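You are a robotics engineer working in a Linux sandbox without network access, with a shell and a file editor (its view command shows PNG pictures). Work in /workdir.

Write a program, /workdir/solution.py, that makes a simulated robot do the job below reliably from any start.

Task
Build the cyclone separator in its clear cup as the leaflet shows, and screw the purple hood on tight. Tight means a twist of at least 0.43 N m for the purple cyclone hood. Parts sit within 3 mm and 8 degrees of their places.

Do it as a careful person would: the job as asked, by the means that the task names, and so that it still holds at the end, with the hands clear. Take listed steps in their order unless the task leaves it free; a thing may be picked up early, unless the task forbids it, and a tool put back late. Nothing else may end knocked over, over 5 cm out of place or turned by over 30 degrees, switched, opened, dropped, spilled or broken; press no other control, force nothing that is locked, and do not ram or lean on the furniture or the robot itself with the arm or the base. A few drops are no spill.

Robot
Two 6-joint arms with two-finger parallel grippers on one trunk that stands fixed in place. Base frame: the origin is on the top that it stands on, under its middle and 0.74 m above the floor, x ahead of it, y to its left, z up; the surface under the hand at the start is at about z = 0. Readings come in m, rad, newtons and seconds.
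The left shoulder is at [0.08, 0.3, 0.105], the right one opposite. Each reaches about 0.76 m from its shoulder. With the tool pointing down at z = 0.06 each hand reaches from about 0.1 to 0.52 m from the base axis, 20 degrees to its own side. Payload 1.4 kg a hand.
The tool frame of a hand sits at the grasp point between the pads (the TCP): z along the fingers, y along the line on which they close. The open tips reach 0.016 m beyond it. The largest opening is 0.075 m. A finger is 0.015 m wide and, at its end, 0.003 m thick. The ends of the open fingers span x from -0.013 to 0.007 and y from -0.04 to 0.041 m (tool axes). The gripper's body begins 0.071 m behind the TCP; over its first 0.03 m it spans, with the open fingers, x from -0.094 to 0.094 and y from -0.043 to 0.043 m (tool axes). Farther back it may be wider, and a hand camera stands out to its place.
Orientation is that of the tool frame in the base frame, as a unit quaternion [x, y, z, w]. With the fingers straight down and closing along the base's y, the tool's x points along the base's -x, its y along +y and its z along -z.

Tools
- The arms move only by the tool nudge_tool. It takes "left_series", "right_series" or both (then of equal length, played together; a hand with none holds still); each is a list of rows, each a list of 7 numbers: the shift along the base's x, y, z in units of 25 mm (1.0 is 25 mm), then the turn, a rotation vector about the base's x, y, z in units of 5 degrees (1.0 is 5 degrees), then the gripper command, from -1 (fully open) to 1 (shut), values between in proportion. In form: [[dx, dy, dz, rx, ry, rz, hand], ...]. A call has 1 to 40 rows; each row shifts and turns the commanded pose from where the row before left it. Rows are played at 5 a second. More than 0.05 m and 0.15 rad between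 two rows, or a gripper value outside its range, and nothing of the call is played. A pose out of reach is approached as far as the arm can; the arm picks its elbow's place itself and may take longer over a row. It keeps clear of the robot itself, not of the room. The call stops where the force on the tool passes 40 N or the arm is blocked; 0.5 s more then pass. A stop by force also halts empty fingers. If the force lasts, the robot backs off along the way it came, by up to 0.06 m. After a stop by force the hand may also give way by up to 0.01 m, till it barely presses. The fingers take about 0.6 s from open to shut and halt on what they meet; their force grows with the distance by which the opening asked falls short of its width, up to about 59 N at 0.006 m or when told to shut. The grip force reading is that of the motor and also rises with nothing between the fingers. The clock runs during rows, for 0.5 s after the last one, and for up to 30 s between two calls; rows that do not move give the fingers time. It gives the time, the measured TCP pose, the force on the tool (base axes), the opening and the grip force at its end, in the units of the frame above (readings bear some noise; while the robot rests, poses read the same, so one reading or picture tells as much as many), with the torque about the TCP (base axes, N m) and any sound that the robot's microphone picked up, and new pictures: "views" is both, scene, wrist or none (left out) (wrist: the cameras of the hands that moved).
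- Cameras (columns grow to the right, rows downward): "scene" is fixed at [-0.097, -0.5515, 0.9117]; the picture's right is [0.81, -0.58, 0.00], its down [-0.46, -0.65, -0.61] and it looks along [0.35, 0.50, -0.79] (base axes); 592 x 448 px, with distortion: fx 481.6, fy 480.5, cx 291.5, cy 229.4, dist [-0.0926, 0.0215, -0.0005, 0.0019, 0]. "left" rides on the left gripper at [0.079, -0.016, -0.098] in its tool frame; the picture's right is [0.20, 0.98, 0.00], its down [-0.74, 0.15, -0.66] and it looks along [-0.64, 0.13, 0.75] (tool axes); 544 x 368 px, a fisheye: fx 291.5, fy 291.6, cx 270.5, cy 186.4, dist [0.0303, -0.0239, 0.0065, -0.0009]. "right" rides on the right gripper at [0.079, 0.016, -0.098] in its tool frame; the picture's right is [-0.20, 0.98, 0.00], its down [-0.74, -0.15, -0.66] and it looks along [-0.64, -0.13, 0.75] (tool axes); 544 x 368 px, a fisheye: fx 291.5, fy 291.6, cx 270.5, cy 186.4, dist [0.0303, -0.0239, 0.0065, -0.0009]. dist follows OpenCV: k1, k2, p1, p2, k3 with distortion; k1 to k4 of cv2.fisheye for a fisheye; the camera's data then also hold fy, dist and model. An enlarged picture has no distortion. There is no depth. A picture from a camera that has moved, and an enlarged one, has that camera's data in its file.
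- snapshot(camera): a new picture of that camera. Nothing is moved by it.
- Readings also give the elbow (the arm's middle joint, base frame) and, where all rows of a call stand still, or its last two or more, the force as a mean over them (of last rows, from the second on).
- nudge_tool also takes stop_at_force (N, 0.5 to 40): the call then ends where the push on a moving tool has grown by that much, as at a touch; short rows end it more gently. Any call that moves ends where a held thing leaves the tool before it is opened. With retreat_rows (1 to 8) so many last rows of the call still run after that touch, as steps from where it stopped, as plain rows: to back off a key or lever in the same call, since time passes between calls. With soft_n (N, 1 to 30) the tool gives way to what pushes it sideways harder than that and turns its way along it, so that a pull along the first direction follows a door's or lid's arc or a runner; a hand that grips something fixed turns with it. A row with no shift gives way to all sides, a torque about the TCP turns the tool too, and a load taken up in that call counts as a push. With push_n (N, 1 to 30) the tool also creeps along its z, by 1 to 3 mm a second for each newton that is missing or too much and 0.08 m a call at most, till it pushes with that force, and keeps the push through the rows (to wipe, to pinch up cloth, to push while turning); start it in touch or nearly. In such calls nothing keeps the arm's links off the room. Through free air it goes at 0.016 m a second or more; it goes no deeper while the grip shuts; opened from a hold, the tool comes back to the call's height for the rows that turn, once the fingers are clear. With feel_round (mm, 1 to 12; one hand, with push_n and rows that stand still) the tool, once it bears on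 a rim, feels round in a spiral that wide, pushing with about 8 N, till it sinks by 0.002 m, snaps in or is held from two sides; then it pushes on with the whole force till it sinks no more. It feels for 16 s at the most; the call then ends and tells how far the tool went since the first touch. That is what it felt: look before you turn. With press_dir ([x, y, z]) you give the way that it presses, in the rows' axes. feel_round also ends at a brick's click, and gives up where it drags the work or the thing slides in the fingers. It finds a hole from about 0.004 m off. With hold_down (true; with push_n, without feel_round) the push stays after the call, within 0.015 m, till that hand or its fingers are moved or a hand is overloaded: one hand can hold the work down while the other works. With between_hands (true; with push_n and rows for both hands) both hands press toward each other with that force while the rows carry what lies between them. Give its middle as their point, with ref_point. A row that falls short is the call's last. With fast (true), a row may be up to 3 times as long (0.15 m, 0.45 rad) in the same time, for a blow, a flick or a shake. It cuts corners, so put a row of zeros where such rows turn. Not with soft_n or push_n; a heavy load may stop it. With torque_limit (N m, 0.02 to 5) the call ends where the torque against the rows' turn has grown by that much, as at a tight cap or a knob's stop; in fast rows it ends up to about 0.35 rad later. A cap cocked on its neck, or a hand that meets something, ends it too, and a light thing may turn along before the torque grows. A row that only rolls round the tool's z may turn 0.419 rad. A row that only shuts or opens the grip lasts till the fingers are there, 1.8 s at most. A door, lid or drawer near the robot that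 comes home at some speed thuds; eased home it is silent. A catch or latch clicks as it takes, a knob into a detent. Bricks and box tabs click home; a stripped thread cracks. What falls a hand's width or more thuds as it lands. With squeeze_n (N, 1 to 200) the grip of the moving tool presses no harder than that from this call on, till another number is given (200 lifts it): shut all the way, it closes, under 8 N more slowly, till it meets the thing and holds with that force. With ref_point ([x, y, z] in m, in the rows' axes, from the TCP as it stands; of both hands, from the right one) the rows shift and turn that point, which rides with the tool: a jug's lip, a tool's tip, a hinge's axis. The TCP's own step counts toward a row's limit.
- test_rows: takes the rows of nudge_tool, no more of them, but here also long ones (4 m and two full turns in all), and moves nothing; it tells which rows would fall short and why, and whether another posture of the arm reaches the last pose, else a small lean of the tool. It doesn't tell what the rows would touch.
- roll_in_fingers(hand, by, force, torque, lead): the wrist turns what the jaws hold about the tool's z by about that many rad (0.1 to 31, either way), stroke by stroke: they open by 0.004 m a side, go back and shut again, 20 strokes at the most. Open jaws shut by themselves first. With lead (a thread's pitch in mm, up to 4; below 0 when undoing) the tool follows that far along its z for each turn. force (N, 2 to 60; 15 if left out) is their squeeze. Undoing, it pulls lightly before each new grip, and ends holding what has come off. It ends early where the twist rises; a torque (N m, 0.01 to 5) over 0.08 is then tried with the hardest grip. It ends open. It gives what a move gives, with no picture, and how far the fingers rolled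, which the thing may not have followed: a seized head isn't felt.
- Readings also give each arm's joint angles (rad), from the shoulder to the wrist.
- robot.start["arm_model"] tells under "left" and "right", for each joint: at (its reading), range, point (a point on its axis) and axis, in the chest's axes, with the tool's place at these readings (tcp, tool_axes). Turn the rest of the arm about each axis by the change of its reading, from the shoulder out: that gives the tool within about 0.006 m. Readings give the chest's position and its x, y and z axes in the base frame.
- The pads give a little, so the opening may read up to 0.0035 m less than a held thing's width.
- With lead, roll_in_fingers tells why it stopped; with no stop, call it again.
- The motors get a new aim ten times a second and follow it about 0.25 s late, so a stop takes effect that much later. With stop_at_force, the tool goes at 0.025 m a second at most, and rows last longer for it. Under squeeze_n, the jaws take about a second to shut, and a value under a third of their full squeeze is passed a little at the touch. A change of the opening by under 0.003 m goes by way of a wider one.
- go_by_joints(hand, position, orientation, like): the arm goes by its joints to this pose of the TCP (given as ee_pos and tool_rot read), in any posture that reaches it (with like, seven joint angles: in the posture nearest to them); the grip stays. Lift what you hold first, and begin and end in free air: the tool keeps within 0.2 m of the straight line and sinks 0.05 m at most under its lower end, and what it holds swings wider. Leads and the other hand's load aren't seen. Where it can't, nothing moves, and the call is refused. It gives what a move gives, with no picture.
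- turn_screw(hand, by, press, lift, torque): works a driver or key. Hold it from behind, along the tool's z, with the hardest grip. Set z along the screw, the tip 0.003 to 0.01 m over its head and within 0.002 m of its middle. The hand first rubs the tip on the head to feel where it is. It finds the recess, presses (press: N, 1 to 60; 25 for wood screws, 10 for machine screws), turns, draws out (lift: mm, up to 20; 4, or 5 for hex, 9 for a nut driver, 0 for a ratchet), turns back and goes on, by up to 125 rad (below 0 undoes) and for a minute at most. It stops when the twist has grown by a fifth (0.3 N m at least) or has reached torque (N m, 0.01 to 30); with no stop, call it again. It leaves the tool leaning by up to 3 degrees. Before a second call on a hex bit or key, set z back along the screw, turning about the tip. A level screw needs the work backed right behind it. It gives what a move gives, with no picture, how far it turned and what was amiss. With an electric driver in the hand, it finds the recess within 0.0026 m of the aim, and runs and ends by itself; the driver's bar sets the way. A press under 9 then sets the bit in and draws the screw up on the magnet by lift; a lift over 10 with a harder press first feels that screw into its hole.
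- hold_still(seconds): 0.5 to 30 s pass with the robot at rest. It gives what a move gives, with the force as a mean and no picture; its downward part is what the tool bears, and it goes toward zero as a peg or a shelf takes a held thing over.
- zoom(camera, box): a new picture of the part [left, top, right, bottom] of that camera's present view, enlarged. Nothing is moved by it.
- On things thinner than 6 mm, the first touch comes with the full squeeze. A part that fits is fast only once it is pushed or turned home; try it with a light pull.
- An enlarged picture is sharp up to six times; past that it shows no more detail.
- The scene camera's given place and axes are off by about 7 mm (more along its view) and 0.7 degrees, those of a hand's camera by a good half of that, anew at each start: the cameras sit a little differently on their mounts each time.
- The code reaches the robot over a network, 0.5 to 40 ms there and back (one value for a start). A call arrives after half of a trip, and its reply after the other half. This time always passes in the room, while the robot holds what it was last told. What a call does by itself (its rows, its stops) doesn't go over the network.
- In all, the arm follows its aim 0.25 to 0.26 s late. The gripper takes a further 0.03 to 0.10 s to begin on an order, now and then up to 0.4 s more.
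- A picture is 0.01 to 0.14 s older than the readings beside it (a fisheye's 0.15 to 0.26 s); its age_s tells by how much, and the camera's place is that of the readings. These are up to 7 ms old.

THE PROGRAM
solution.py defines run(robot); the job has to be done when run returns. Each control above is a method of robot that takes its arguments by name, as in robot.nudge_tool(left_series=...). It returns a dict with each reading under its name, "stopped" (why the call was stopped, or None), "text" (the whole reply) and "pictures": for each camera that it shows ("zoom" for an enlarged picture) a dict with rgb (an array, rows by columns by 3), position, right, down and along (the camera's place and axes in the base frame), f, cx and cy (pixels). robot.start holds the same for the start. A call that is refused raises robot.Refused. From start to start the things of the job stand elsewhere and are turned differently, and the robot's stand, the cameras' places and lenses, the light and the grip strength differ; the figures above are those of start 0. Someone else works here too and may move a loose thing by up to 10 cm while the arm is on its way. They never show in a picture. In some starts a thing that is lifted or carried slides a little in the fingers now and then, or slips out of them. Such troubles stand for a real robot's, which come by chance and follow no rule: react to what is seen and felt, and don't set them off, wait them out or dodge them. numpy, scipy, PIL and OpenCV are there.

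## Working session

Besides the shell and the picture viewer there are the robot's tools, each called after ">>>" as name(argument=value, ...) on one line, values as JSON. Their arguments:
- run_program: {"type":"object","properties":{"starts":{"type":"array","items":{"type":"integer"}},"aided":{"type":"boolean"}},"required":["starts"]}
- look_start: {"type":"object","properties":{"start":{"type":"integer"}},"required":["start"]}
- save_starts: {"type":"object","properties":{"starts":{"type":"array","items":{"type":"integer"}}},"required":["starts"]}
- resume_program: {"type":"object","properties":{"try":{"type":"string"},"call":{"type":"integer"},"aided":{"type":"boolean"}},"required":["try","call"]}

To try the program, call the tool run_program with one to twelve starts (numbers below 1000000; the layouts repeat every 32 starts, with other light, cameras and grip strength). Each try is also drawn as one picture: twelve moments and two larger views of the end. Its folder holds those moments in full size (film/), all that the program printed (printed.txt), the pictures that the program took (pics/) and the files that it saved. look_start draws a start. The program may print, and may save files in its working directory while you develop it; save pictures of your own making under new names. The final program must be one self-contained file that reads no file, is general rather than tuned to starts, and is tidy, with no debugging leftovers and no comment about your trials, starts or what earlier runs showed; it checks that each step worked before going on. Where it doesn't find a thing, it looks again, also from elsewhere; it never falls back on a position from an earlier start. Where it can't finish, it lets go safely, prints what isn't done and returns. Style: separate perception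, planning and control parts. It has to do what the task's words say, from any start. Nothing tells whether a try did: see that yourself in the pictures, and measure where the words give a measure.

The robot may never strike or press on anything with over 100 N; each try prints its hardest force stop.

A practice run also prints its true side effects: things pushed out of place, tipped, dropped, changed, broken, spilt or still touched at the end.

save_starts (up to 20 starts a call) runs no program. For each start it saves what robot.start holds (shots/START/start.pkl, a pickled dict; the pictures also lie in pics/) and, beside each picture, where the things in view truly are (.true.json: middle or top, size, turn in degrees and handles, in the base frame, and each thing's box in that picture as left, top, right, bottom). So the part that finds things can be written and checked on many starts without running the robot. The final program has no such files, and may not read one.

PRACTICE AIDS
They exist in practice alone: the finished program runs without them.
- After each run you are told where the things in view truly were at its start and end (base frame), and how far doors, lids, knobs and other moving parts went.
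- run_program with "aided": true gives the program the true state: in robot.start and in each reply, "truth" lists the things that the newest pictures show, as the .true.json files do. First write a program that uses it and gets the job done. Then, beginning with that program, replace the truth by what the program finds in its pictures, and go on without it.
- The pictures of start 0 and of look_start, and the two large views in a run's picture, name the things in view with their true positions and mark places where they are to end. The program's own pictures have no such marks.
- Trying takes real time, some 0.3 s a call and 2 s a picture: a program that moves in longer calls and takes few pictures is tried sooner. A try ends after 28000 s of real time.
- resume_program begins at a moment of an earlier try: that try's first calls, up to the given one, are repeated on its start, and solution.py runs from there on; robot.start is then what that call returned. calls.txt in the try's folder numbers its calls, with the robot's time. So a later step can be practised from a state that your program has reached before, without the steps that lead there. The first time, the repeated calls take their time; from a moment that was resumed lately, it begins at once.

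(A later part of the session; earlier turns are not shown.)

```bash
cd /workdir && cat src/c2_finding.py src/g_job.py
```

```text
# =============================================================================
# Perception: finding and measuring things
# =============================================================================

SURE = 0.55     # the edge support from which a fit is believed
DETAIL = 600    # pixels to the metre that a view needs for a thing to be found in it
SCENE_CAMERA_DOUBT = doubts(15, 15, 15, 0.8, 0.8, 0.8)
HAND_CAMERA_DOUBT = doubts(30, 30, 30, 6, 6, 6)


def table_points(centre, half_x, half_y, step):
    x, y = grid(centre[0] + span(half_x, step), centre[1] + span(half_y, step))
    return np.c_[x, y, np.zeros(len(x))]


def colour_share(views, thing, others):
    """How much of its colour the views show on the thing, and how much of it they show."""
    points = apply(thing.pose, thing.kind.dabs)
    like, shown = 0.0, 0.0
    for view in views:
        seen = view.unhidden(points, others)
        like += (view.likeness(thing.kind.colour, points)[0] * seen).mean(dtype=float)
        shown += seen.mean()
    return like / (shown + 0.2), shown


def colour_peaks(views, visible, kind, places, points):
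    """The places round which the points have the kind's colour, best first.

    For each view, visible tells which of the places it is to be asked about.
    """
    like, shown = np.zeros((2, len(places)))
    for view, near in zip(views, visible):
        values, seen = view.likeness(kind.colour, places[near, None] + points)
        like[near] += values.mean(1, dtype=float)
        shown[near] += seen.mean(1)
    share = like / (shown + 0.2)
    while len(share) and share.max() > 0.2:
        best = places[share.argmax()]
        yield best
        share[norm(places - best, axis=1) < max(0.35 * kind.shape.size, 0.018)] = 0


def peaks_on_table(views, kind, region, taken, lying):
    """Where in the region (centre, half sizes) a thing of the kind may stand or lie."""
    radius = kind.shape.radius
    places = table_points(*region, np.clip(kind.shape.size / 7, 0.005, 0.02))
    for thing in taken:
        places = places[thing.distance(places + (0, 0, 0.008)) > 0.6 * radius]
    visible = [view.lens.inside(view.project(places), -40) for view in views]
    return colour_peaks(views, visible, kind, places,
                        dabs((radius / MM / 2, radius / MM)) if lying else kind.dabs)


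def perches(kind, centre, others):
    """Places near the centre where the middle of a fallen part may have come to rest."""
    step = np.clip(kind.shape.size / 5, 0.007, 0.012)
    places = np.vstack([table_points(centre, 0.14, 0.14, step) + (0, 0, z)
                        for z in np.arange(0.01, 0.2, step)])
    away = np.min([places[:, 2], *(thing.distance(places) for thing in others)], 0)
    return places[(away > -0.004) & (away < 0.9 * kind.shape.size)]


def peaks_on_perches(views, kind, places, others):
    """The places that have a colour which none of the known things accounts for."""
    radius, middle = kind.shape.radius, kind.shape.middle
    alike, visible = [thing for thing in others if thing.kind is kind], []
    for view in views:
        rays = places - place(view.pose)
        beyond = places + 0.15 * rays / norm(rays, axis=1, keepdims=True)
        visible.append(view.unhidden(places + middle / 2, others) & view.unhidden(beyond, alike))
    points = 0.6 * radius * SIX_WAYS if kind.lying else kind.dabs - middle
    return colour_peaks(views, visible, kind, places, points)


def resting_poses(kind, spot, lying):
    """The ways that a thing may rest on the table at the spot."""
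    if lying:
        slope, foot = kind.lying
        middle = kind.shape.middle[2]
        return (shift(*spot) @ rz(np.arange(0, 360, 15) * DEG)
                @ shift(-middle * np.sin(slope * DEG), 0, foot * MM) @ ry(slope * DEG))
    yaws = span(np.pi / 2 if kind is STAND else 30 * DEG, 15 * DEG) if kind.period else [0]
    return shift(*spot) @ rz(yaws)


def tumbled_poses(kind, middle):
    """The ways that a fallen part may be turned; flat ones are taken to keep their top up."""
    step, steepest = (15 * DEG, np.pi) if kind.lying else (9 * DEG, 45 * DEG)
    spins = span(22.5 * DEG, 20 * DEG) if kind.period else [0]
    turns = [rz(yaw) @ ry(slope) @ rz(spin - yaw)
             for slope in np.arange(0, steepest + DEG, step) for spin in spins
             for yaw in np.arange(0, 2 * np.pi, step / (np.sin(slope) + 1e-3))]
    return shift(*middle) @ np.array(turns) @ shift(*-kind.shape.middle)


def best_views(views, thing, others, count=3):
    """The views that show most of the thing, and largest."""
    points = apply(thing.pose, thing.kind.dabs)
    views = [view for view in views if view.scale(thing.middle) > DETAIL]
    worth = [view.unhidden(points, others).mean() ** 2 * min(view.scale(thing.middle), 1500)
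             for view in views]
    return [views[i] for i in np.argsort(worth)[::-1][:count] if worth[i] > 0.3 * max(worth)]


def credibility(view, kind, fit, others):
    """From 0 to 1, how well both the edges and the colour bear a fit out."""
    share = colour_share([view], Thing(kind, fit.pose), others)[0]
    return fit.support * min(1, 0.4 + share) * fit.count / (fit.count + 6)


def fit_on_table(views, kind, spot, others, lying):
    """The resting pose near the spot that matches best, and how well (0 to 1)."""
    options = [[Thing(kind, pose)] for pose in resting_poses(kind, spot, lying)]
    reach = np.clip(kind.shape.size / MM * 0.3, 16 if lying else 12, 45)
    shifts = span(reach, max(2, reach / 10))
    turns = span(5, 2.5 if kind.shape.size > 0.08 else 5) if kind.period else (0,)
    best = (0.0, None)
    for view in best_views(views, options[0][0], others):
        fit = align([view], options, others, doubts(30, 30, 1, 0.3, 0.3, 15),
                    trial_twists(shifts, shifts, about_z=turns), tries=3)
        score = credibility(view, kind, fit, others)
        best = max(best, (score, fit.pose), key=lambda pair: pair[0])
        if not 0.3 < score < SURE + 0.1:
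            break
    return best


def apart(a, b):
    return norm(a.middle - b.middle)


def collide(a, b):
    """Whether two things overlap too much for both to be there."""
    return (a.distance(b.middle[None])[0] < 0.004 * (a.kind is b.kind) - 0.002
            or b.distance(a.middle[None])[0] < -0.002
            or min(a.distance(b.hull).min(), b.distance(a.hull).min()) < -0.009)


def find(views, kind, count, region, others, least):
    """Up to so many things of the kind on the table, none of them where the others are."""
    found, doubtful = [], []

    def accept(thing):
        if len(found) < count and not any(
                collide(thing, other) or (other.kind is kind and apart(thing, other) < 0.03)
                for other in others + found):
            found.append(thing)

    for lying in (False, True) if kind.lying else (False,):
        peaks = peaks_on_table(views, kind, region, others + found, lying)
        for spot in itertools.islice(peaks, 2 * count + (3 if lying else 10)):
            if len(found) == count:
                return found
            score, pose = fit_on_table(views, kind, spot, others + found, lying)
            if score > SURE + 0.1:
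                accept(Thing(kind, pose))
            elif score > least:
                doubtful.append((score, Thing(kind, pose)))
    for _, thing in sorted(doubtful, key=lambda pair: -pair[0]):
        accept(thing)
    return found


def find_fallen(view, kind, middle, others):
    """The part near that place in a close view, however it is turned; None if there is none."""
    options = [[Thing(kind, pose)] for pose in tumbled_poses(kind, middle)]
    shifts = span(16, 2)
    trials = trial_twists(shifts, shifts, span(15, 15), axes=view.pose)
    fit = align([view], options, others, doubts(15, 15, 15, 15, 15, 15), trials, tries=1, kept=10)
    thing = Thing(kind, fit.pose)
    free = not any(collide(thing, other) for other in others) and thing.hull[:, 2].min() > -0.008
    return thing if free and credibility(view, kind, fit, others) > SURE else None


def has_left(views, thing, others):
    """Whether the views show the thing's place, and the thing is not there."""
    share, shown = colour_share(views, thing, others)
    return shown > 0.6 and share < 0.2


def measure_loose(view, thing, others):
    """Where a loose part appears in a close view; a long one may be the other way round."""
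    level = tilt(thing.pose) < 45 * DEG
    turns = span(9, 3) if thing.kind.period or not level else (0,)
    shifts = span(14, 1)
    poses = [thing.pose]
    if thing.kind.lying:
        poses.append(thing.pose @ twist((0, 0, 0, 0, np.pi, 0), thing.kind.shape.middle))
    fits = [align([view], [[thing.at(pose)]], others, doubts(15, 15, 3.5, 0.8, 0.8, 10),
                  trial_twists(shifts, shifts, span(6, 3), about_z=turns), tries=4)
            for pose in poses]
    return max(fits, key=lambda fit: fit.support + 0.02 * (fit is fits[0])
               + 0.03 * (tilt(fit.pose) < 45 * DEG))


def likelier(near, far):
    """The fit near the expected pose, unless the far one is clearly better."""
    return far if far.support > near.support + 0.04 else near


def measure_held(view, thing, others, tool):
    """Where a part in the fingers appears; it may have slid and swung between the pads."""
    options = [[thing.at(twist(np.r_[0, 0, 0, tool[:3, 1] * swing], place(tool)) @ thing.pose)]
               for swing in span(16, 8) * DEG]
    trials = trial_twists(span(8, 1), span(3, 1), span(9, 1.5), about_y=span(3, 3), axes=tool)
    near = align([view], [[thing]], others, doubts(3, 2, 3, 2, 3, 2, axes=tool), trials,
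                 place(tool))
    if near.support > SURE + 0.1:
        return near
    return likelier(near, align([view], options, others, doubts(8, 4, 8, 4, 6, 4, axes=tool),
                                trials, place(tool), tries=4))


def measure_seated(view, thing, others):
    """Where a part that has been let go appears; it may sit high or askew."""
    near = trial_twists(span(3, 1), span(3, 1), span(1.5, 1.5))
    far = trial_twists(span(5, 1), span(5, 1), (-1.5, 0, 1.5, 3, 5, 7), span(4, 4), span(4, 4))
    return likelier(align([view], [[thing]], others, doubts(2, 2, 2, 2, 2, 3), near),
                    align([view], [[thing]], others, doubts(4, 4, 4, 3, 3, 4), far, tries=3))


def measure_assembly(view, fixed, others):
    """How far from its believed place the assembly appears in a hand camera's view."""
    shifts = span(6, 0.75)
    fit = align([view], [fixed], others, doubts(2, 2, 2, 0.35, 0.35, 0.35),
                trial_twists(shifts, shifts, span(3, 1.5), axes=view.pose), place(view.pose))
    return fit if fit.support > SURE - 0.1 and fit.count > 25 else Fit(fixed[0].pose, np.eye(4))


def measure_camera(view, jig, reach, doubt):
    """The true pose of a camera whose aim is within reach (degrees) of what is thought."""
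    turns = span(reach, max(reach / 20, 0.05))
    trials = trial_twists(z=span(2 * reach, 2 * reach), about_x=turns, about_y=turns,
                          about_z=span(0.6 * reach, 0.2 * reach), axes=view.pose)
    fit = align([view], [[jig]], [], doubt, trials, place(view.pose), 3)
    return inv(fit.motion) @ view.pose, fit


def measure_tcp(views, mount):
    """Where the grasp point lies in a hand camera's frame, from views of the open fingers."""
    views = [View(view.picture, mount, []) for view in views]
    shifts = span(10, 1)
    fit = align(views, [[Thing(OPEN_FINGERS, np.eye(4))]], [], doubts(5, 5, 5, 0.5, 0.5, 0.5),
                trial_twists(shifts, shifts, span(10, 2)), place(mount))
    return place(inv(mount) @ fit.motion) if fit.support > SURE else None


# =============================================================================
# Perception: calibrating an arm
# =============================================================================

ERROR_SPREAD = np.r_[np.array([0.8, 0.8, 0.8, 3.5, 2, 3]) * DEG, np.array([22, 22, 12]) * MM,
                     np.array([0.5, 0.5, 0.1]) * DEG, [4 * MM] * 3, [0.4 * DEG] * 3]
JOINT_NOISE = np.array([0.14, 0.06, 0.06, 0.1, 0.1, 0.15]) * DEG


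def camera_slopes(model, joints):
    """How the camera's pose changes with each of the model's errors."""
    camera = model.camera(joints)
    return np.stack([gap(model.changed(step).camera(joints), camera) / 1e-5
                     for step in 1e-5 * np.eye(18)], -1)


def sighting_noise(slopes):
    loose = slopes[..., :6] * JOINT_NOISE
    return loose @ loose.swapaxes(-1, -2) + doubts(0.5, 0.5, 0.5, 0.1, 0.1, 0.1)


class Calibration:
    """Fits an arm's errors to the poses at which its camera was seen to be."""

    def __init__(self, model):
        self.model = model
        self.covariance = np.diag(ERROR_SPREAD ** 2)
        self.sightings = []
        self.tcp = None

    @property
    def done(self):
        return len(self.sightings) >= 3

    def add(self, joints, camera, information):
        self.sightings.append((joints, camera, inv(information + inv(HAND_CAMERA_DOUBT))))
        self.solve()

    def solve(self):
        joints, cameras, covariances = map(np.array, zip(*self.sightings))
        for _ in range(5):
            slopes = camera_slopes(self.model, joints)
            misses = gap(cameras, self.model.camera(joints))
            trust = inv(covariances + sighting_noise(slopes))
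            oddness = np.einsum("ni,nij,nj->n", misses, trust, misses)
            trust /= np.maximum(1, oddness / max(20, 3 * np.median(oddness)))[:, None, None] ** 2
            information = (np.einsum("nia,nij,njb->ab", slopes, trust, slopes)
                           + np.diag(ERROR_SPREAD ** -2))
            pull = (np.einsum("nia,nij,nj->a", slopes, trust, misses)
                    - self.model.errors / ERROR_SPREAD ** 2)
            if self.tcp is not None:
                now = place(inv(self.model.mount))
                slope = np.array([place(inv(self.model.changed(step).mount)) - now
                                  for step in 1e-5 * np.eye(18)]) / 1e-5
                information += slope @ slope.T / (0.5 * MM) ** 2
                pull += slope @ (self.tcp - now) / (0.5 * MM) ** 2
            self.covariance = inv(information)
            self.model = self.model.changed(self.covariance @ pull)

    def doubt(self, joints):
        """The expected error of the camera's aim, in degrees."""
        slopes = camera_slopes(self.model, joints)
        spread = np.diag(slopes @ self.covariance @ slopes.T)
        return np.sqrt(spread[:3].sum() / 0.3 ** 2 + spread[3:].sum()) / DEG

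    def gain(self, joints):
        """How much a sighting from each posture would tell."""
        slopes = camera_slopes(self.model, joints)
        expected = slopes @ self.covariance @ slopes.swapaxes(-1, -2)
        return np.linalg.slogdet(np.eye(6) + expected @ inv(sighting_noise(slopes)))[1]


# =============================================================================
# The job: building
# =============================================================================

ATTEMPTS = 12           # at each step
REFUSALS = 32           # ways of getting at a part that are tried in one attempt
CREEP = 0.5 * MM        # how far the soft arm stretches while it presses
PRESS = 0.007           # how far the aim goes beyond a seat, to press the part home
STALLED = 0.0045        # a part that stays this much higher than its aim has caught on something
WIGGLE = np.vstack([circle(2 * MM, 5, -0.003), (0, 0, -0.003)])
NUDGES = np.array([(0, 0), (0, 0), (1.5, 0), (-1.5, 0), (0, 1.5), (0, -1.5)]) * MM
TIGHT_TWIST = 0.58      # N m over the twist of free running; 0.43 is asked for
THREAD_STIFFNESS = 0.028 / DEG
LEAST_TURN, MOST_TURN = 270 * DEG, 1000 * DEG


class Screwing:
    """Turns the hood on its thread, stroke by stroke, and keeps count."""

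    def __init__(self, hood):
        self.hood, self.turned, self.moments = hood, 0.0, []

    @property
    def lacking(self):
        """How much twist is still to come; the readings include the joints' friction."""
        if not self.moments:
            return TIGHT_TWIST
        return TIGHT_TWIST + np.clip(np.median(self.moments[:12]), 0, 0.3) - self.moments[-1]

    def tools(self, grips):
        """Tool poses for grips on the hood, at the height that it has now come down to."""
        return shift(z=-THREAD_LEAD * self.turned) @ shift(*place(self.hood.pose)) @ grips

    def tighten(self, arm, stroke):
        """Clockwise strokes till the twist says that the hood is tight."""
        while self.lacking > 0.03:
            if self.turned > MOST_TURN:
                raise Trouble("it does not get tight")
            arm.grip(self.hood)
            angle, end = 0.0, STROKE_STEP * (len(stroke) - 1)
            while self.lacking > 0.03 and angle < end - DEG:
                step = min(np.clip(self.lacking / THREAD_STIFFNESS, 3 * DEG, 20 * DEG), end - angle)
                way = self.tools(rz(-angle - step * np.r_[0.5, 1]) @ stroke[0])
                arm.straight(shift(z=-PRESS) @ way, TRAVEL, touching=True)
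                if not arm.holds(HOOD):
                    raise Trouble("the fingers have slipped off")
                angle, self.turned = angle + step, self.turned + step
                self.moments.append(arm.read("moment")[2])
            arm.let_go(openings(HOOD)[0])
            if self.lacking > 0.03:
                arm.straight(self.tools(stroke[::-4]), TRAVEL)

    def undo(self, arm, stroke):
        """Strokes the other way, till the hood is off its thread."""
        for _ in range(int(self.turned / (STROKE_STEP * (len(stroke) - 1)) + 1.5)):
            arm.straight(self.tools(stroke[::4]), TRAVEL)
            arm.grip(self.hood)
            self.turned = max(0, self.turned - STROKE_STEP * (len(stroke) - 1))
            arm.straight(self.tools(stroke[::-4]), CARRY, touching=True)
            arm.let_go(openings(HOOD)[0])


class Job:
    def __init__(self, robot):
        link = Link(robot)
        self.arms = {name: Arm(link, name) for name in SIDE}
        self.bench = Bench()
        self.mover = Mover(self.arms, self.bench)
        self.eyes = Eyes(link, self.arms, self.bench)
        self.scout = Scout(self.arms, self.bench, self.eyes, self.mover)
        self.screwing, self.tight = None, False

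    def run(self):
        """Takes the leaflet's steps in their order; one that fails is tried again."""
        self.mover.rise()
        self.scout.survey()
        attempts = Counter()
        while not self.tight:
            to_do = self.bench.to_do
            kind = to_do[0] if to_do else HOOD
            attempts[len(to_do)] += 1
            if attempts[len(to_do)] == 1:
                for arm in self.arms.values():
                    arm.setbacks.clear()
            if attempts[len(to_do)] > ATTEMPTS:
                raise Trouble(f"too many attempts with the {kind.name} have failed")
            try:
                self.build_in(kind) if to_do else self.screw_tight()
            except Trouble as trouble:
                print(f"The {kind.name}: {trouble}.")
                self.recover()

    def build_in(self, kind):
        """Makes one move with a part of this kind: into its seat, or to a stopover."""
        built = len(self.bench.assembly)
        self.scout.update(kind)
        if len(self.bench.assembly) > built:
            return
        arm, move = self.go_for(kind)
        try:
            self.pick(arm, move)
            self.put(arm, move.spot)
        except Trouble:
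            arm.setbacks.append(arm.goal)
            raise

    def go_for(self, kind):
        """Chooses a move that the robot accepts, and brings the hand before the part."""
        things = self.bench.loose(kind)
        if not things:
            raise Trouble("it was not found")
        things = [thing for thing in things if self.bench.over_cup(thing)] or things
        planner = MovePlanner(self.mover.spaces())
        for _ in range(REFUSALS):
            thing, seat = planner.match(things, self.bench.seats(kind))
            move = planner.first_move(thing, seat, self.bench.stopovers(thing, thing.pose))
            arm = self.arms[move.hand]
            if move.cost == np.inf:
                break
            if self.mover.approach(arm, move.tool @ BACK_OFF, move.tool, openings(kind)[0]):
                return arm, move
        raise Trouble("neither hand can get at it")

    def pick(self, arm, move):
        self.scout.confirm(arm, move.thing)
        way = [move.tool @ shift(z=-0.035), move.tool]
        if not arm.accepts(arm.corners_through([arm.tool, *way])):
            raise OutOfReach(f"the {arm.name} arm cannot reach it")
        arm.straight(way, APPROACH)
        arm.settle(move.tool, PAD, 1.8 * MM)
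        arm.grip(move.thing)
        height = lift_height(self.mover.space(arm), move.thing, move.thing.pose)
        arm.straight([shift(z=height) @ arm.tool], APPROACH)
        self.scout.check_grip(arm)

    def carry(self, arm, spot):
        """Brings the held part over the spot, turned as suits the arm best."""
        thing, space = arm.load.thing, self.mover.space(arm)
        options = rz(np.arange(0, 2 * np.pi - DEG, spot.period or 3 * DEG)) @ inv(arm.load.pose)
        costs = place_cost(space, thing, spot, options)
        for _ in range(REFUSALS // 4 if np.isfinite(costs.min()) else 0):
            grip = options[(costs + space.aversion(spot.pose @ options)).argmin()]
            over = over_spot(arm.model, thing.kind, spot, grip)
            if self.mover.approach(arm, over, spot.pose @ grip):
                return
        raise Trouble("it cannot be put there as it is held")

    def put(self, arm, spot):
        """Puts the held part at the spot, and looks whether it sits there."""
        thing = arm.load.thing
        self.carry(arm, spot)
        target = spot.pose
        for nudge in NUDGES:
            above = shift(z=spot.entry + LOOK_ABOVE) @ tool_for(arm, target, spot.period)
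            arm.straight([above], APPROACH)
            self.scout.check_grip(arm)
            target, _ = self.scout.apparent(arm, spot, arm.held)
            if self.lower(arm, spot, shift(*nudge) @ target):
                break
        else:
            raise Trouble("it does not go in")
        thing.pose = spot.pose @ inv(target) @ arm.held.pose
        arm.let_go(openings(thing.kind)[1])
        self.mover.back_off(arm)
        self.bench.lose(thing)
        found = self.scout.inspect(arm, thing, spot)
        if not found or found.fixed != spot.final:
            raise Trouble("it is not seen to sit right")
        self.bench.things.append(found)

    def lower(self, arm, spot, target):
        """Lowers the held part onto the target; whether it went all the way."""
        tool = tool_for(arm, target, spot.period)
        out = (place(tool) - arm.model.foot) * (1, 1, 0)
        tool = shift(*-CREEP * out / norm(out)) @ tool
        poised = shift(z=spot.entry + 0.003) @ tool
        arm.straight([poised], INSERT)
        arm.settle(poised, place(arm.load.pose), 1.2 * MM)
        first = max(spot.entry - 0.009, -PRESS)
        for height in np.linspace(first, -PRESS, int(np.ceil((first + PRESS) / 0.02)) + 1):
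            for way in (shift(z=[height]), shift(*WIGGLE.T) @ shift(z=height)):
                arm.straight(way @ tool, INSERT, touching=True)
                if place(arm.held.pose)[2] - place(target)[2] < max(height, 0) + STALLED:
                    break
            else:
                return False
        arm.settle(shift(z=-0.002) @ tool, place(arm.load.pose), 1.0 * MM)
        return True

    def screw_tight(self):
        """Screws the hood tight; if it jams on the way, frees it to be put on anew."""
        screwing = self.screwing = self.screwing or Screwing(self.bench.assembly[-1])
        hand, stroke = screwing_stroke(self.mover.spaces(), screwing.hood)
        if hand is None:
            raise Trouble("neither hand can turn it")
        arm, start = self.arms[hand], screwing.tools(stroke[0])
        if not self.mover.approach(arm, start @ BACK_OFF, start, openings(HOOD)[0]):
            raise Trouble(f"the {hand} arm cannot reach it")
        arm.straight([start], APPROACH)
        screwing.tighten(arm, stroke)
        if screwing.turned < LEAST_TURN:
            screwing.undo(arm, stroke)
            screwing.hood.fixed, self.screwing = False, None
            raise Trouble("it jams before it is down")
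        self.tight = True
        self.mover.back_off(arm)

    def recover(self):
        """After a trouble: puts down what is still held, and draws the hand back."""
        arm = self.mover.active
        if not arm:
            return
        thing = arm.load and arm.load.thing
        if thing and not thing.fixed:
            for spot in [*self.bench.stopovers(thing, arm.held.pose), Spot(thing.pose)]:
                with suppress(Trouble):
                    if arm.holds(thing.kind):
                        return self.put(arm, spot)
            if arm.load:
                thing.pose = arm.held.pose
                self.bench.lose(thing)
        with suppress(Trouble):
            arm.let_go(min(max(arm.opening, arm.width + 0.011), FULL_OPENING))
            self.mover.back_off(arm)


def run(robot):
    job = Job(robot)
    try:
        job.run()
    except Trouble as trouble:
        parts = [f"the {kind.name}" for kind in dict.fromkeys(job.bench.to_do)]
        print(f"Stopped: {trouble}. Not done: {', '.join([*parts, 'screwing the hood tight'])}.")
    try:
        if job.mover.active:
            job.mover.park(job.mover.active)
    except Trouble as trouble:
        print(f"The hand could not be parked: {trouble}.")
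```

```bash
cd /workdir && cat src/d_planning.py
```

```text
# =============================================================================
# Planning: clearance and paths
# =============================================================================

ROOMY = 0.05        # clearances above this are all the same
TIGHT = 0.003       # the least clearance that is allowed
BERTH = 0.025       # the clearance wanted on the way
ROW_TIME = 0.2


@dataclass
class Load:
    """A part in the fingers, with its pose in the tool frame."""
    thing: Thing
    pose: np.ndarray


@dataclass
class Space:
    """All that one arm has to keep clear of."""
    model: ArmModel
    things: list
    other_arm: np.ndarray       # balls that fill it
    floor: float = 0.0          # the hand stays above this height
    setbacks: list = ()         # tool poses at which moves have failed

    def among(self, things):
        return replace(self, things=[*self.things, *things])

    def aversion(self, tools):
        """A cost for tool poses that are like those of the setbacks."""
        alike = np.zeros(tools.shape[:-2])
        for failed in self.setbacks:
            alike += np.exp(-((gap(tools, failed) / np.repeat([0.04, 25 * DEG], 3)) ** 2).sum(-1))
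        return 1.5 * alike ** 2

    def clearance(self, joints, opening, load=None, target=None):
        """The least distance to anything, for each set of joint angles.

        With a target the hand is at work on it: the fingers may touch it, and
        may come closer to the table and the assembly, which are known best.
        """
        tool = self.model.tool(joints)
        fingers = moved_balls(tool, finger_balls(opening))
        links, hand = np.split(arm_balls(self.model, joints), [sum(map(len, LINK_BALLS))], 1)
        if load:
            hull = load.thing.kind.shape.hull
            carried = moved_balls(tool @ load.pose, np.c_[hull, np.zeros(len(hull))])
            hand = np.concatenate([hand, carried], 1)
        leeway = 3 if target else 1
        tips = (fingers[..., 2] - fingers[..., 3]).min(1) - self.floor
        found = [np.where(tips > 0.0015, ROOMY, tips) if target else tips,
                 (hand[..., 2] - hand[..., 3]).min(1) - self.floor]
        for thing in self.things:
            if load and thing is load.thing:
                continue
            found.append(self.to_thing(thing, hand))
            if thing.kind is not ARM_FOOT:
                found.append(self.to_thing(thing, links))
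            if thing is not target:
                found.append(self.to_thing(thing, fingers) * (leeway if thing.fixed else 1))
        found.append(body_room(self.model.side, joints, opening) + 2 * TIGHT)
        found.append(self.to_balls(np.concatenate([links, hand, fingers[:, ::6]], 1)[:, ::2],
                                   self.other_arm[None]) - 0.02)
        return np.minimum(np.min(found, 0), ROOMY)

    @staticmethod
    def to_thing(thing, balls):
        reach = thing.kind.shape.size + ROOMY + balls[..., 3]
        near = ((balls[..., :3] - thing.middle) ** 2).sum(-1) < reach ** 2
        distance = np.full(near.shape, np.inf)
        if near.any():
            distance[near] = thing.distance(balls[near][:, :3]) - balls[near][:, 3]
        return distance.min(1)

    @staticmethod
    def to_balls(balls, others):
        a, b = balls[..., :3], others[..., :3]
        square = ((a * a).sum(-1)[:, :, None] + (b * b).sum(-1)[:, None]
                  - 2 * a @ b.swapaxes(1, 2))
        return (np.sqrt(np.abs(square)) - balls[..., 3:] - others[:, None, :, 3]).min((1, 2))


def efforts(model, joints):
    """How long each leg between joint angles is, turns counted as metres too."""
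    tools = model.tool(joints)
    steps = gap(tools[1:], tools[:-1])
    return np.max([norm(steps[:, :3], axis=1), 0.33 * norm(steps[:, 3:], axis=1),
                   0.25 * np.abs(np.diff(joints, axis=0)).max(1)], 0)


def timed(model, corners, speed):
    """Joint angles row by row along the corners, starting and ending gently."""
    dense = np.vstack([np.linspace(a, b, 6)[:-1] for a, b in zip(corners, corners[1:])]
                      + [corners[-1]])
    along = np.r_[0, np.cumsum(efforts(model, dense) + 1e-9)]
    count = int(np.ceil(along[-1] / (speed * ROW_TIME)))
    ticks = np.linspace(0, along[-1], 4 * count + 1)
    even = np.c_[tuple(np.interp(ticks, along, column) for column in dense.T)]
    padded = np.pad(even, ((4, 4), (0, 0)), "edge")
    return np.lib.stride_tricks.sliding_window_view(padded, 5, axis=0).mean(-1)[::4]


def raised(model, joints, random, count=150):
    """Joint angles that lift the hand from here, by various amounts and ways."""
    tool = model.tool(joints)
    out = (place(tool) - model.foot) * (1, 1, 0)
    radius = norm(out)
    rise, pull, lean = random.random((3, count, 1))
    steps = np.c_[rise * (0, 0, 0.22) + pull ** 2 * (0.3 - radius) * out / radius,
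                  lean ** 2 * np.cross(out / radius, (0, 0, 1)) * 35 * DEG]
    options = model.solve(twist(steps, place(tool)) @ tool)
    return np.vstack([joints, options[joint_room(options) > 0.04]])


def routes(space, start, end, opening, load=None, berth=BERTH):
    """Collision-free ways between two postures, as lists of corners, best first."""
    random = np.random.default_rng(0)
    first, second = (raised(space.model, joints, random) for joints in (start, end))
    picks = [(0, 0)] + [(random.integers(len(first)) * (random.random() > 0.2),
                         random.integers(len(second)) * (random.random() > 0.2))
                        for _ in range(120)]
    ways = [np.array([start, first[i], second[j], end]) for i, j in dict.fromkeys(picks)]
    lengths = [efforts(space.model, way).sum() for way in ways]
    at_ends = space.clearance(np.array([start, end]), opening, load)
    least = min(TIGHT * berth / BERTH, at_ends.min() - 0.001)
    found = []
    for index in np.argsort(lengths):
        if len(found) > 2 and lengths[index] > sorted(cost for cost, _ in found)[1]:
            break
        clear = space.clearance(timed(space.model, ways[index], 0.06), opening, load)
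        if clear.min() > least:
            crowding = np.maximum(1 - clear / berth, 0) ** 2
            found.append((lengths[index] + 0.4 * crowding.sum(), index))
    return [ways[index] for _, index in sorted(found)[:4]]


def parkings(side):
    """High postures that are turned away from the other arm."""
    outward, radius = np.array([(45, 80, 115, 115), (0.25, 0.25, 0.25, 0.38)])
    return backward(side, shift(*BASE * (1, side, 0)) @ rz(side * outward * DEG)
                    @ shift(radius, 0, 0.28) @ pointing(0, 42 * DEG))


def lookouts(space, count=2500):
    """Assorted postures in which the hand is well clear of everything."""
    low, high = (-110, 0.1, 0.14, -75, -10, -25), (110, 0.5, 0.32, 75, 55, 25)
    azimuth, radius, height, yaw, pitch, roll = np.random.default_rng(0).uniform(
        low, high, (count, 6)).T
    joints = space.model.solve(shift(*space.model.foot) @ rz(azimuth * DEG)
                               @ shift(radius, 0, height)
                               @ pointing(yaw * DEG, pitch * DEG, roll * DEG))
    joints = joints[joint_room(joints) > 0.07]
    return joints[space.clearance(joints, FULL_OPENING) > BERTH]


# =============================================================================
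# Planning: which hand grips a part how
# =============================================================================

PITCHES = np.arange(-30, 61, 5) * DEG
ALL_PITCHES = np.arange(-180, 180, 5) * DEG
SPINS = np.arange(24) * 15 * DEG
SKEWS = span(45, 15) * DEG
BACK_OFF = shift(z=-0.045)
LOOK_ABOVE = 0.007
LIFT = 0.025
LEAST_ROOM = 0.01
DETOUR_COST = 12.0
HIGHEST_COST = 45.0
STROKE_STEP = 5 * DEG


@dataclass
class Spot:
    """Where a part is to be put, and the heights above it that matter on the way."""
    pose: np.ndarray
    entry: float = 0.005
    clear: float = LIFT
    final: bool = False
    period: float = 0.0
    neighbours: tuple = ()      # things that may come to stand round it

    def above(self, height):
        return shift(z=height) @ self.pose


@dataclass
class Move:
    """One pick and place; the grip is the tool's pose in the part's frame."""
    cost: float
    hand: str
    thing: Thing
    grip: np.ndarray
    spot: Spot

    @property
    def tool(self):
        return self.thing.pose @ self.grip


def openings(kind):
    """The fingers' opening before they grip a part, and when they let it go."""
    width = kind.width * MM
    return min(width + 0.024, FULL_OPENING), width + 0.011


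def grips(kind):
    """Tool poses in the part's frame: a row for each way to hold it, a column for each spin."""
    pitch, side = grid(ALL_PITCHES if kind.lying else PITCHES, (-1, 1) if kind.aside else (0,))
    height = (kind.tips + 5 * np.cos(pitch) + 6.5 * np.abs(np.sin(pitch))) * MM
    ways = shift(0, side * kind.aside * MM, height) @ pointing(0, pitch) @ shift(*-PAD)
    return rz(SPINS) @ ways[:, None]


def posture_cost(space, tools, opening, load=None, target=None):
    """What speaks against each tool pose: tight room, joint limits, a long reach."""
    joints = space.model.solve(tools)
    room = joint_room(joints)
    valid = room > LEAST_ROOM
    cost = np.full(room.shape, np.inf)
    if valid.any():
        clear = space.clearance(joints[valid], opening, load, target)
        reach = norm((place(tools[valid]) - space.model.foot)[:, :2], axis=1)
        cost[valid] = np.where(clear > 0, (0.02 / np.clip(clear, 1e-4, 0.02)) ** 2 - 1, np.inf)
        cost[valid] += (np.maximum(0.15 / room[valid], 1) ** 2 - 1 + ((reach - 0.3) / 0.25) ** 2
                        + (joints[valid][:, 5] / (90 * DEG)) ** 2)
    return cost


def worst_cost(space, stages, opening, target):
    """The highest cost over the stages; the fingers should close along a level line."""
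    slant = np.abs(stages[0][..., 2, 1])
    cost = np.where(slant < np.sin(31 * DEG), (slant / 0.2) ** 2, np.inf)
    for tools in stages:
        cost[joint_room(space.model.solve(tools)) < LEAST_ROOM] = np.inf
    for tools in stages:
        viable = np.isfinite(cost)
        cost[viable] = np.maximum(cost[viable],
                                  posture_cost(space, tools[viable], opening, target=target))
    return cost


def lift_height(space, thing, pose):
    """How far a part has to go straight up from the pose to be free of all else."""
    hull = thing.at(pose).hull
    near = [other for other in space.things if other is not thing
            and norm(other.middle - place(pose)) < other.kind.shape.size + 0.15]
    for height in np.arange(LIFT, 0.1, 0.01):
        if all(other.distance(hull + (0, 0, height)).min() > TIGHT for other in near):
            break
    return height


def pick_cost(space, thing, pose, grip):
    tools = pose @ grip
    lifted = shift(z=lift_height(space, thing, pose)) @ tools
    cost = worst_cost(space, [tools, tools @ BACK_OFF, lifted], openings(thing.kind)[0], thing)
    pitch = np.arctan2(-grip[..., 2, 0], -grip[..., 2, 2])
    return cost + np.minimum(((pitch - 22 * DEG) / (20 * DEG)) ** 2, 6)


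def over_spot(model, kind, spot, grip):
    """The tool with the part over the assembly, leaning it as little as the reach allows."""
    out = (place(spot.pose) - model.foot) * (1, 1, 0)
    axis = np.cross(out / norm(out), (0, 0, 1))
    tools = None
    for lean in np.array([18, 12, 6, 0]) * DEG:
        part = spot.above(spot.clear + kind.shape.radius * np.sin(lean))
        option = twist(np.r_[0, 0, 0, axis * lean], place(part)) @ part @ grip
        fits = joint_room(model.solve(option)) > 0.06
        tools = option if tools is None else np.where(fits[..., None, None], option, tools)
    return tools


def place_cost(space, thing, spot, grip):
    tools = spot.pose @ grip
    stages = [tools, tools @ BACK_OFF, spot.above(spot.entry + LOOK_ABOVE) @ grip,
              over_spot(space.model, thing.kind, spot, grip)]
    return worst_cost(space.among(spot.neighbours), stages, openings(thing.kind)[1], thing)


def spin_to(target, pose, period):
    """The turn about the target's axis that it allows and that is nearest to the pose."""
    spin = heading(inv(target) @ pose)
    return round(spin / period) * period if period else spin


def tool_for(arm, target, period):
    """The tool pose that brings the arm's load to the target with the least turning."""
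    return target @ rz(spin_to(target, arm.held.pose, period)) @ inv(arm.load.pose)


def pairings(period):
    """Which spins at the pick (rows) go with which at the place (columns)."""
    if not period:
        return np.zeros((len(SPINS), len(SPINS)))
    return np.where(np.abs(wrap(SPINS[:, None] - SPINS, period)) < DEG, 0, np.inf)


def least_sum(picking, placing):
    """The cost of the best move, from the costs of each way of holding at both its ends."""
    return (picking + placing).min(-1)


class MovePlanner:
    """Finds the best way of bringing parts to spots, in the world as it stands."""

    def __init__(self, spaces):
        self.spaces = spaces
        self.known = {}

    def table(self, cost_of, thing, where):
        """The costs of picking at a pose, or of placing at a spot, by hand, way and spin."""
        grip, picks = grips(thing.kind), cost_of is pick_cost
        pose = where if picks else where.pose
        key = (pose.tobytes(), thing if picks else len(where.neighbours))
            costs = np.array([cost_of(space, thing, where, grip) for space in self.spaces.values()])
            self.known[key] = np.where(costs < HIGHEST_COST, costs, np.inf)
        return self.known[key] + [space.aversion(pose @ grip) for space in self.spaces.values()]

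    def picking(self, things, poses):
        return np.array([self.table(pick_cost, thing, pose).min(2).ravel()
                         for thing, pose in zip(things, poses)])

    def placing(self, thing, spots):
        return np.array([self.table(place_cost, thing, spot).min(2).ravel() for spot in spots])

    def pose_to_grip(self, thing):
        """A lying part that is hard to get at is gripped askew, and turns as the fingers close."""
        if tilt(thing.pose) < 45 * DEG:
            return thing.pose
        pivot = place(thing.pose @ shift(z=thing.kind.tips * MM))
        poses = twist(np.outer(SKEWS, (0, 0, 0, 0, 0, 1)), pivot) @ thing.pose
        return poses[(self.picking(itertools.repeat(thing), poses).min(1)
                      + 20 * np.abs(SKEWS)).argmin()]

    def direct(self, thing, pose, spot):
        """The best single move from the pose to the spot."""
        cost = (self.table(pick_cost, thing, pose)[..., None] + pairings(spot.period)
                + self.table(place_cost, thing, spot)[:, :, None])
        hand, way, spin, _ = np.unravel_index(cost.argmin(), cost.shape)
        grip = inv(thing.pose) @ pose @ grips(thing.kind)[way, spin]
        return Move(cost.min(), list(self.spaces)[hand], thing, grip, spot)

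    def match(self, things, spots):
        """The part and spot to begin with: the pair that would lose most by waiting."""
        crowded = [replace(spot, neighbours=[Thing(things[0].kind, other.pose, fixed=True)
                                             for other in spots if other is not spot])
                   for spot in spots] if len(spots) > 1 else spots
        picking = self.picking(things, [thing.pose for thing in things])[:, None]
        now, later = (np.minimum(least_sum(picking, self.placing(things[0], ends)), HIGHEST_COST)
                      for ends in (spots, crowded))
        urgency = later - 1.5 * now
        i, j = max(zip(*linear_sum_assignment(now + 0.5 * later)), key=lambda pair: urgency[pair])
        return things[i], spots[j]

    def first_move(self, thing, spot, stopovers):
        """The first move on the best way to the spot, which may lead over two stopovers."""
        pose = self.pose_to_grip(thing)
        direct = self.direct(thing, pose, spot)
        if direct.cost < DETOUR_COST + 6 or not stopovers:
            return direct
        picking = self.picking(itertools.repeat(thing), [other.pose for other in stopovers])
        placing = self.placing(thing, stopovers)
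        onward = least_sum(picking, self.placing(thing, [spot])) + DETOUR_COST
        hops = least_sum(picking[:, None], placing) + DETOUR_COST
        onward = np.minimum(onward, (hops + onward).min(1))
        whole = least_sum(self.picking([thing], [pose]), placing) + onward
        if whole.min() < direct.cost:
            return self.direct(thing, pose, stopovers[whole.argmin()])
        return direct


def screwing_stroke(spaces, hood):
    """The hand and the grips, in clockwise order, of the best stroke on the hood."""
    yaws = -np.arange(72 + 20) * STROKE_STEP
    grip = rz(yaws) @ grips(HOOD)[:, :1]
    tools = shift(*place(hood.pose)) @ grip
    best = (np.inf, None, None)
    for hand, space in spaces.items():
        stages = [tools, shift(z=0.006) @ tools, tools @ BACK_OFF]
        cost = worst_cost(space, stages, openings(HOOD)[0], hood)
        cost += ((PITCHES[:, None] - 20 * DEG) / (20 * DEG)) ** 2 + space.aversion(tools)
        for count in (21, 17, 13, 9):
            worst = np.lib.stride_tricks.sliding_window_view(cost, count, axis=1).max(-1)
            way, first = np.unravel_index(worst.argmin(), worst.shape)
            total = worst[way, first] + 100 / count
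            if total < best[0]:
                best = (total, hand, grip[way, first:first + count])
    return best[1:]
```

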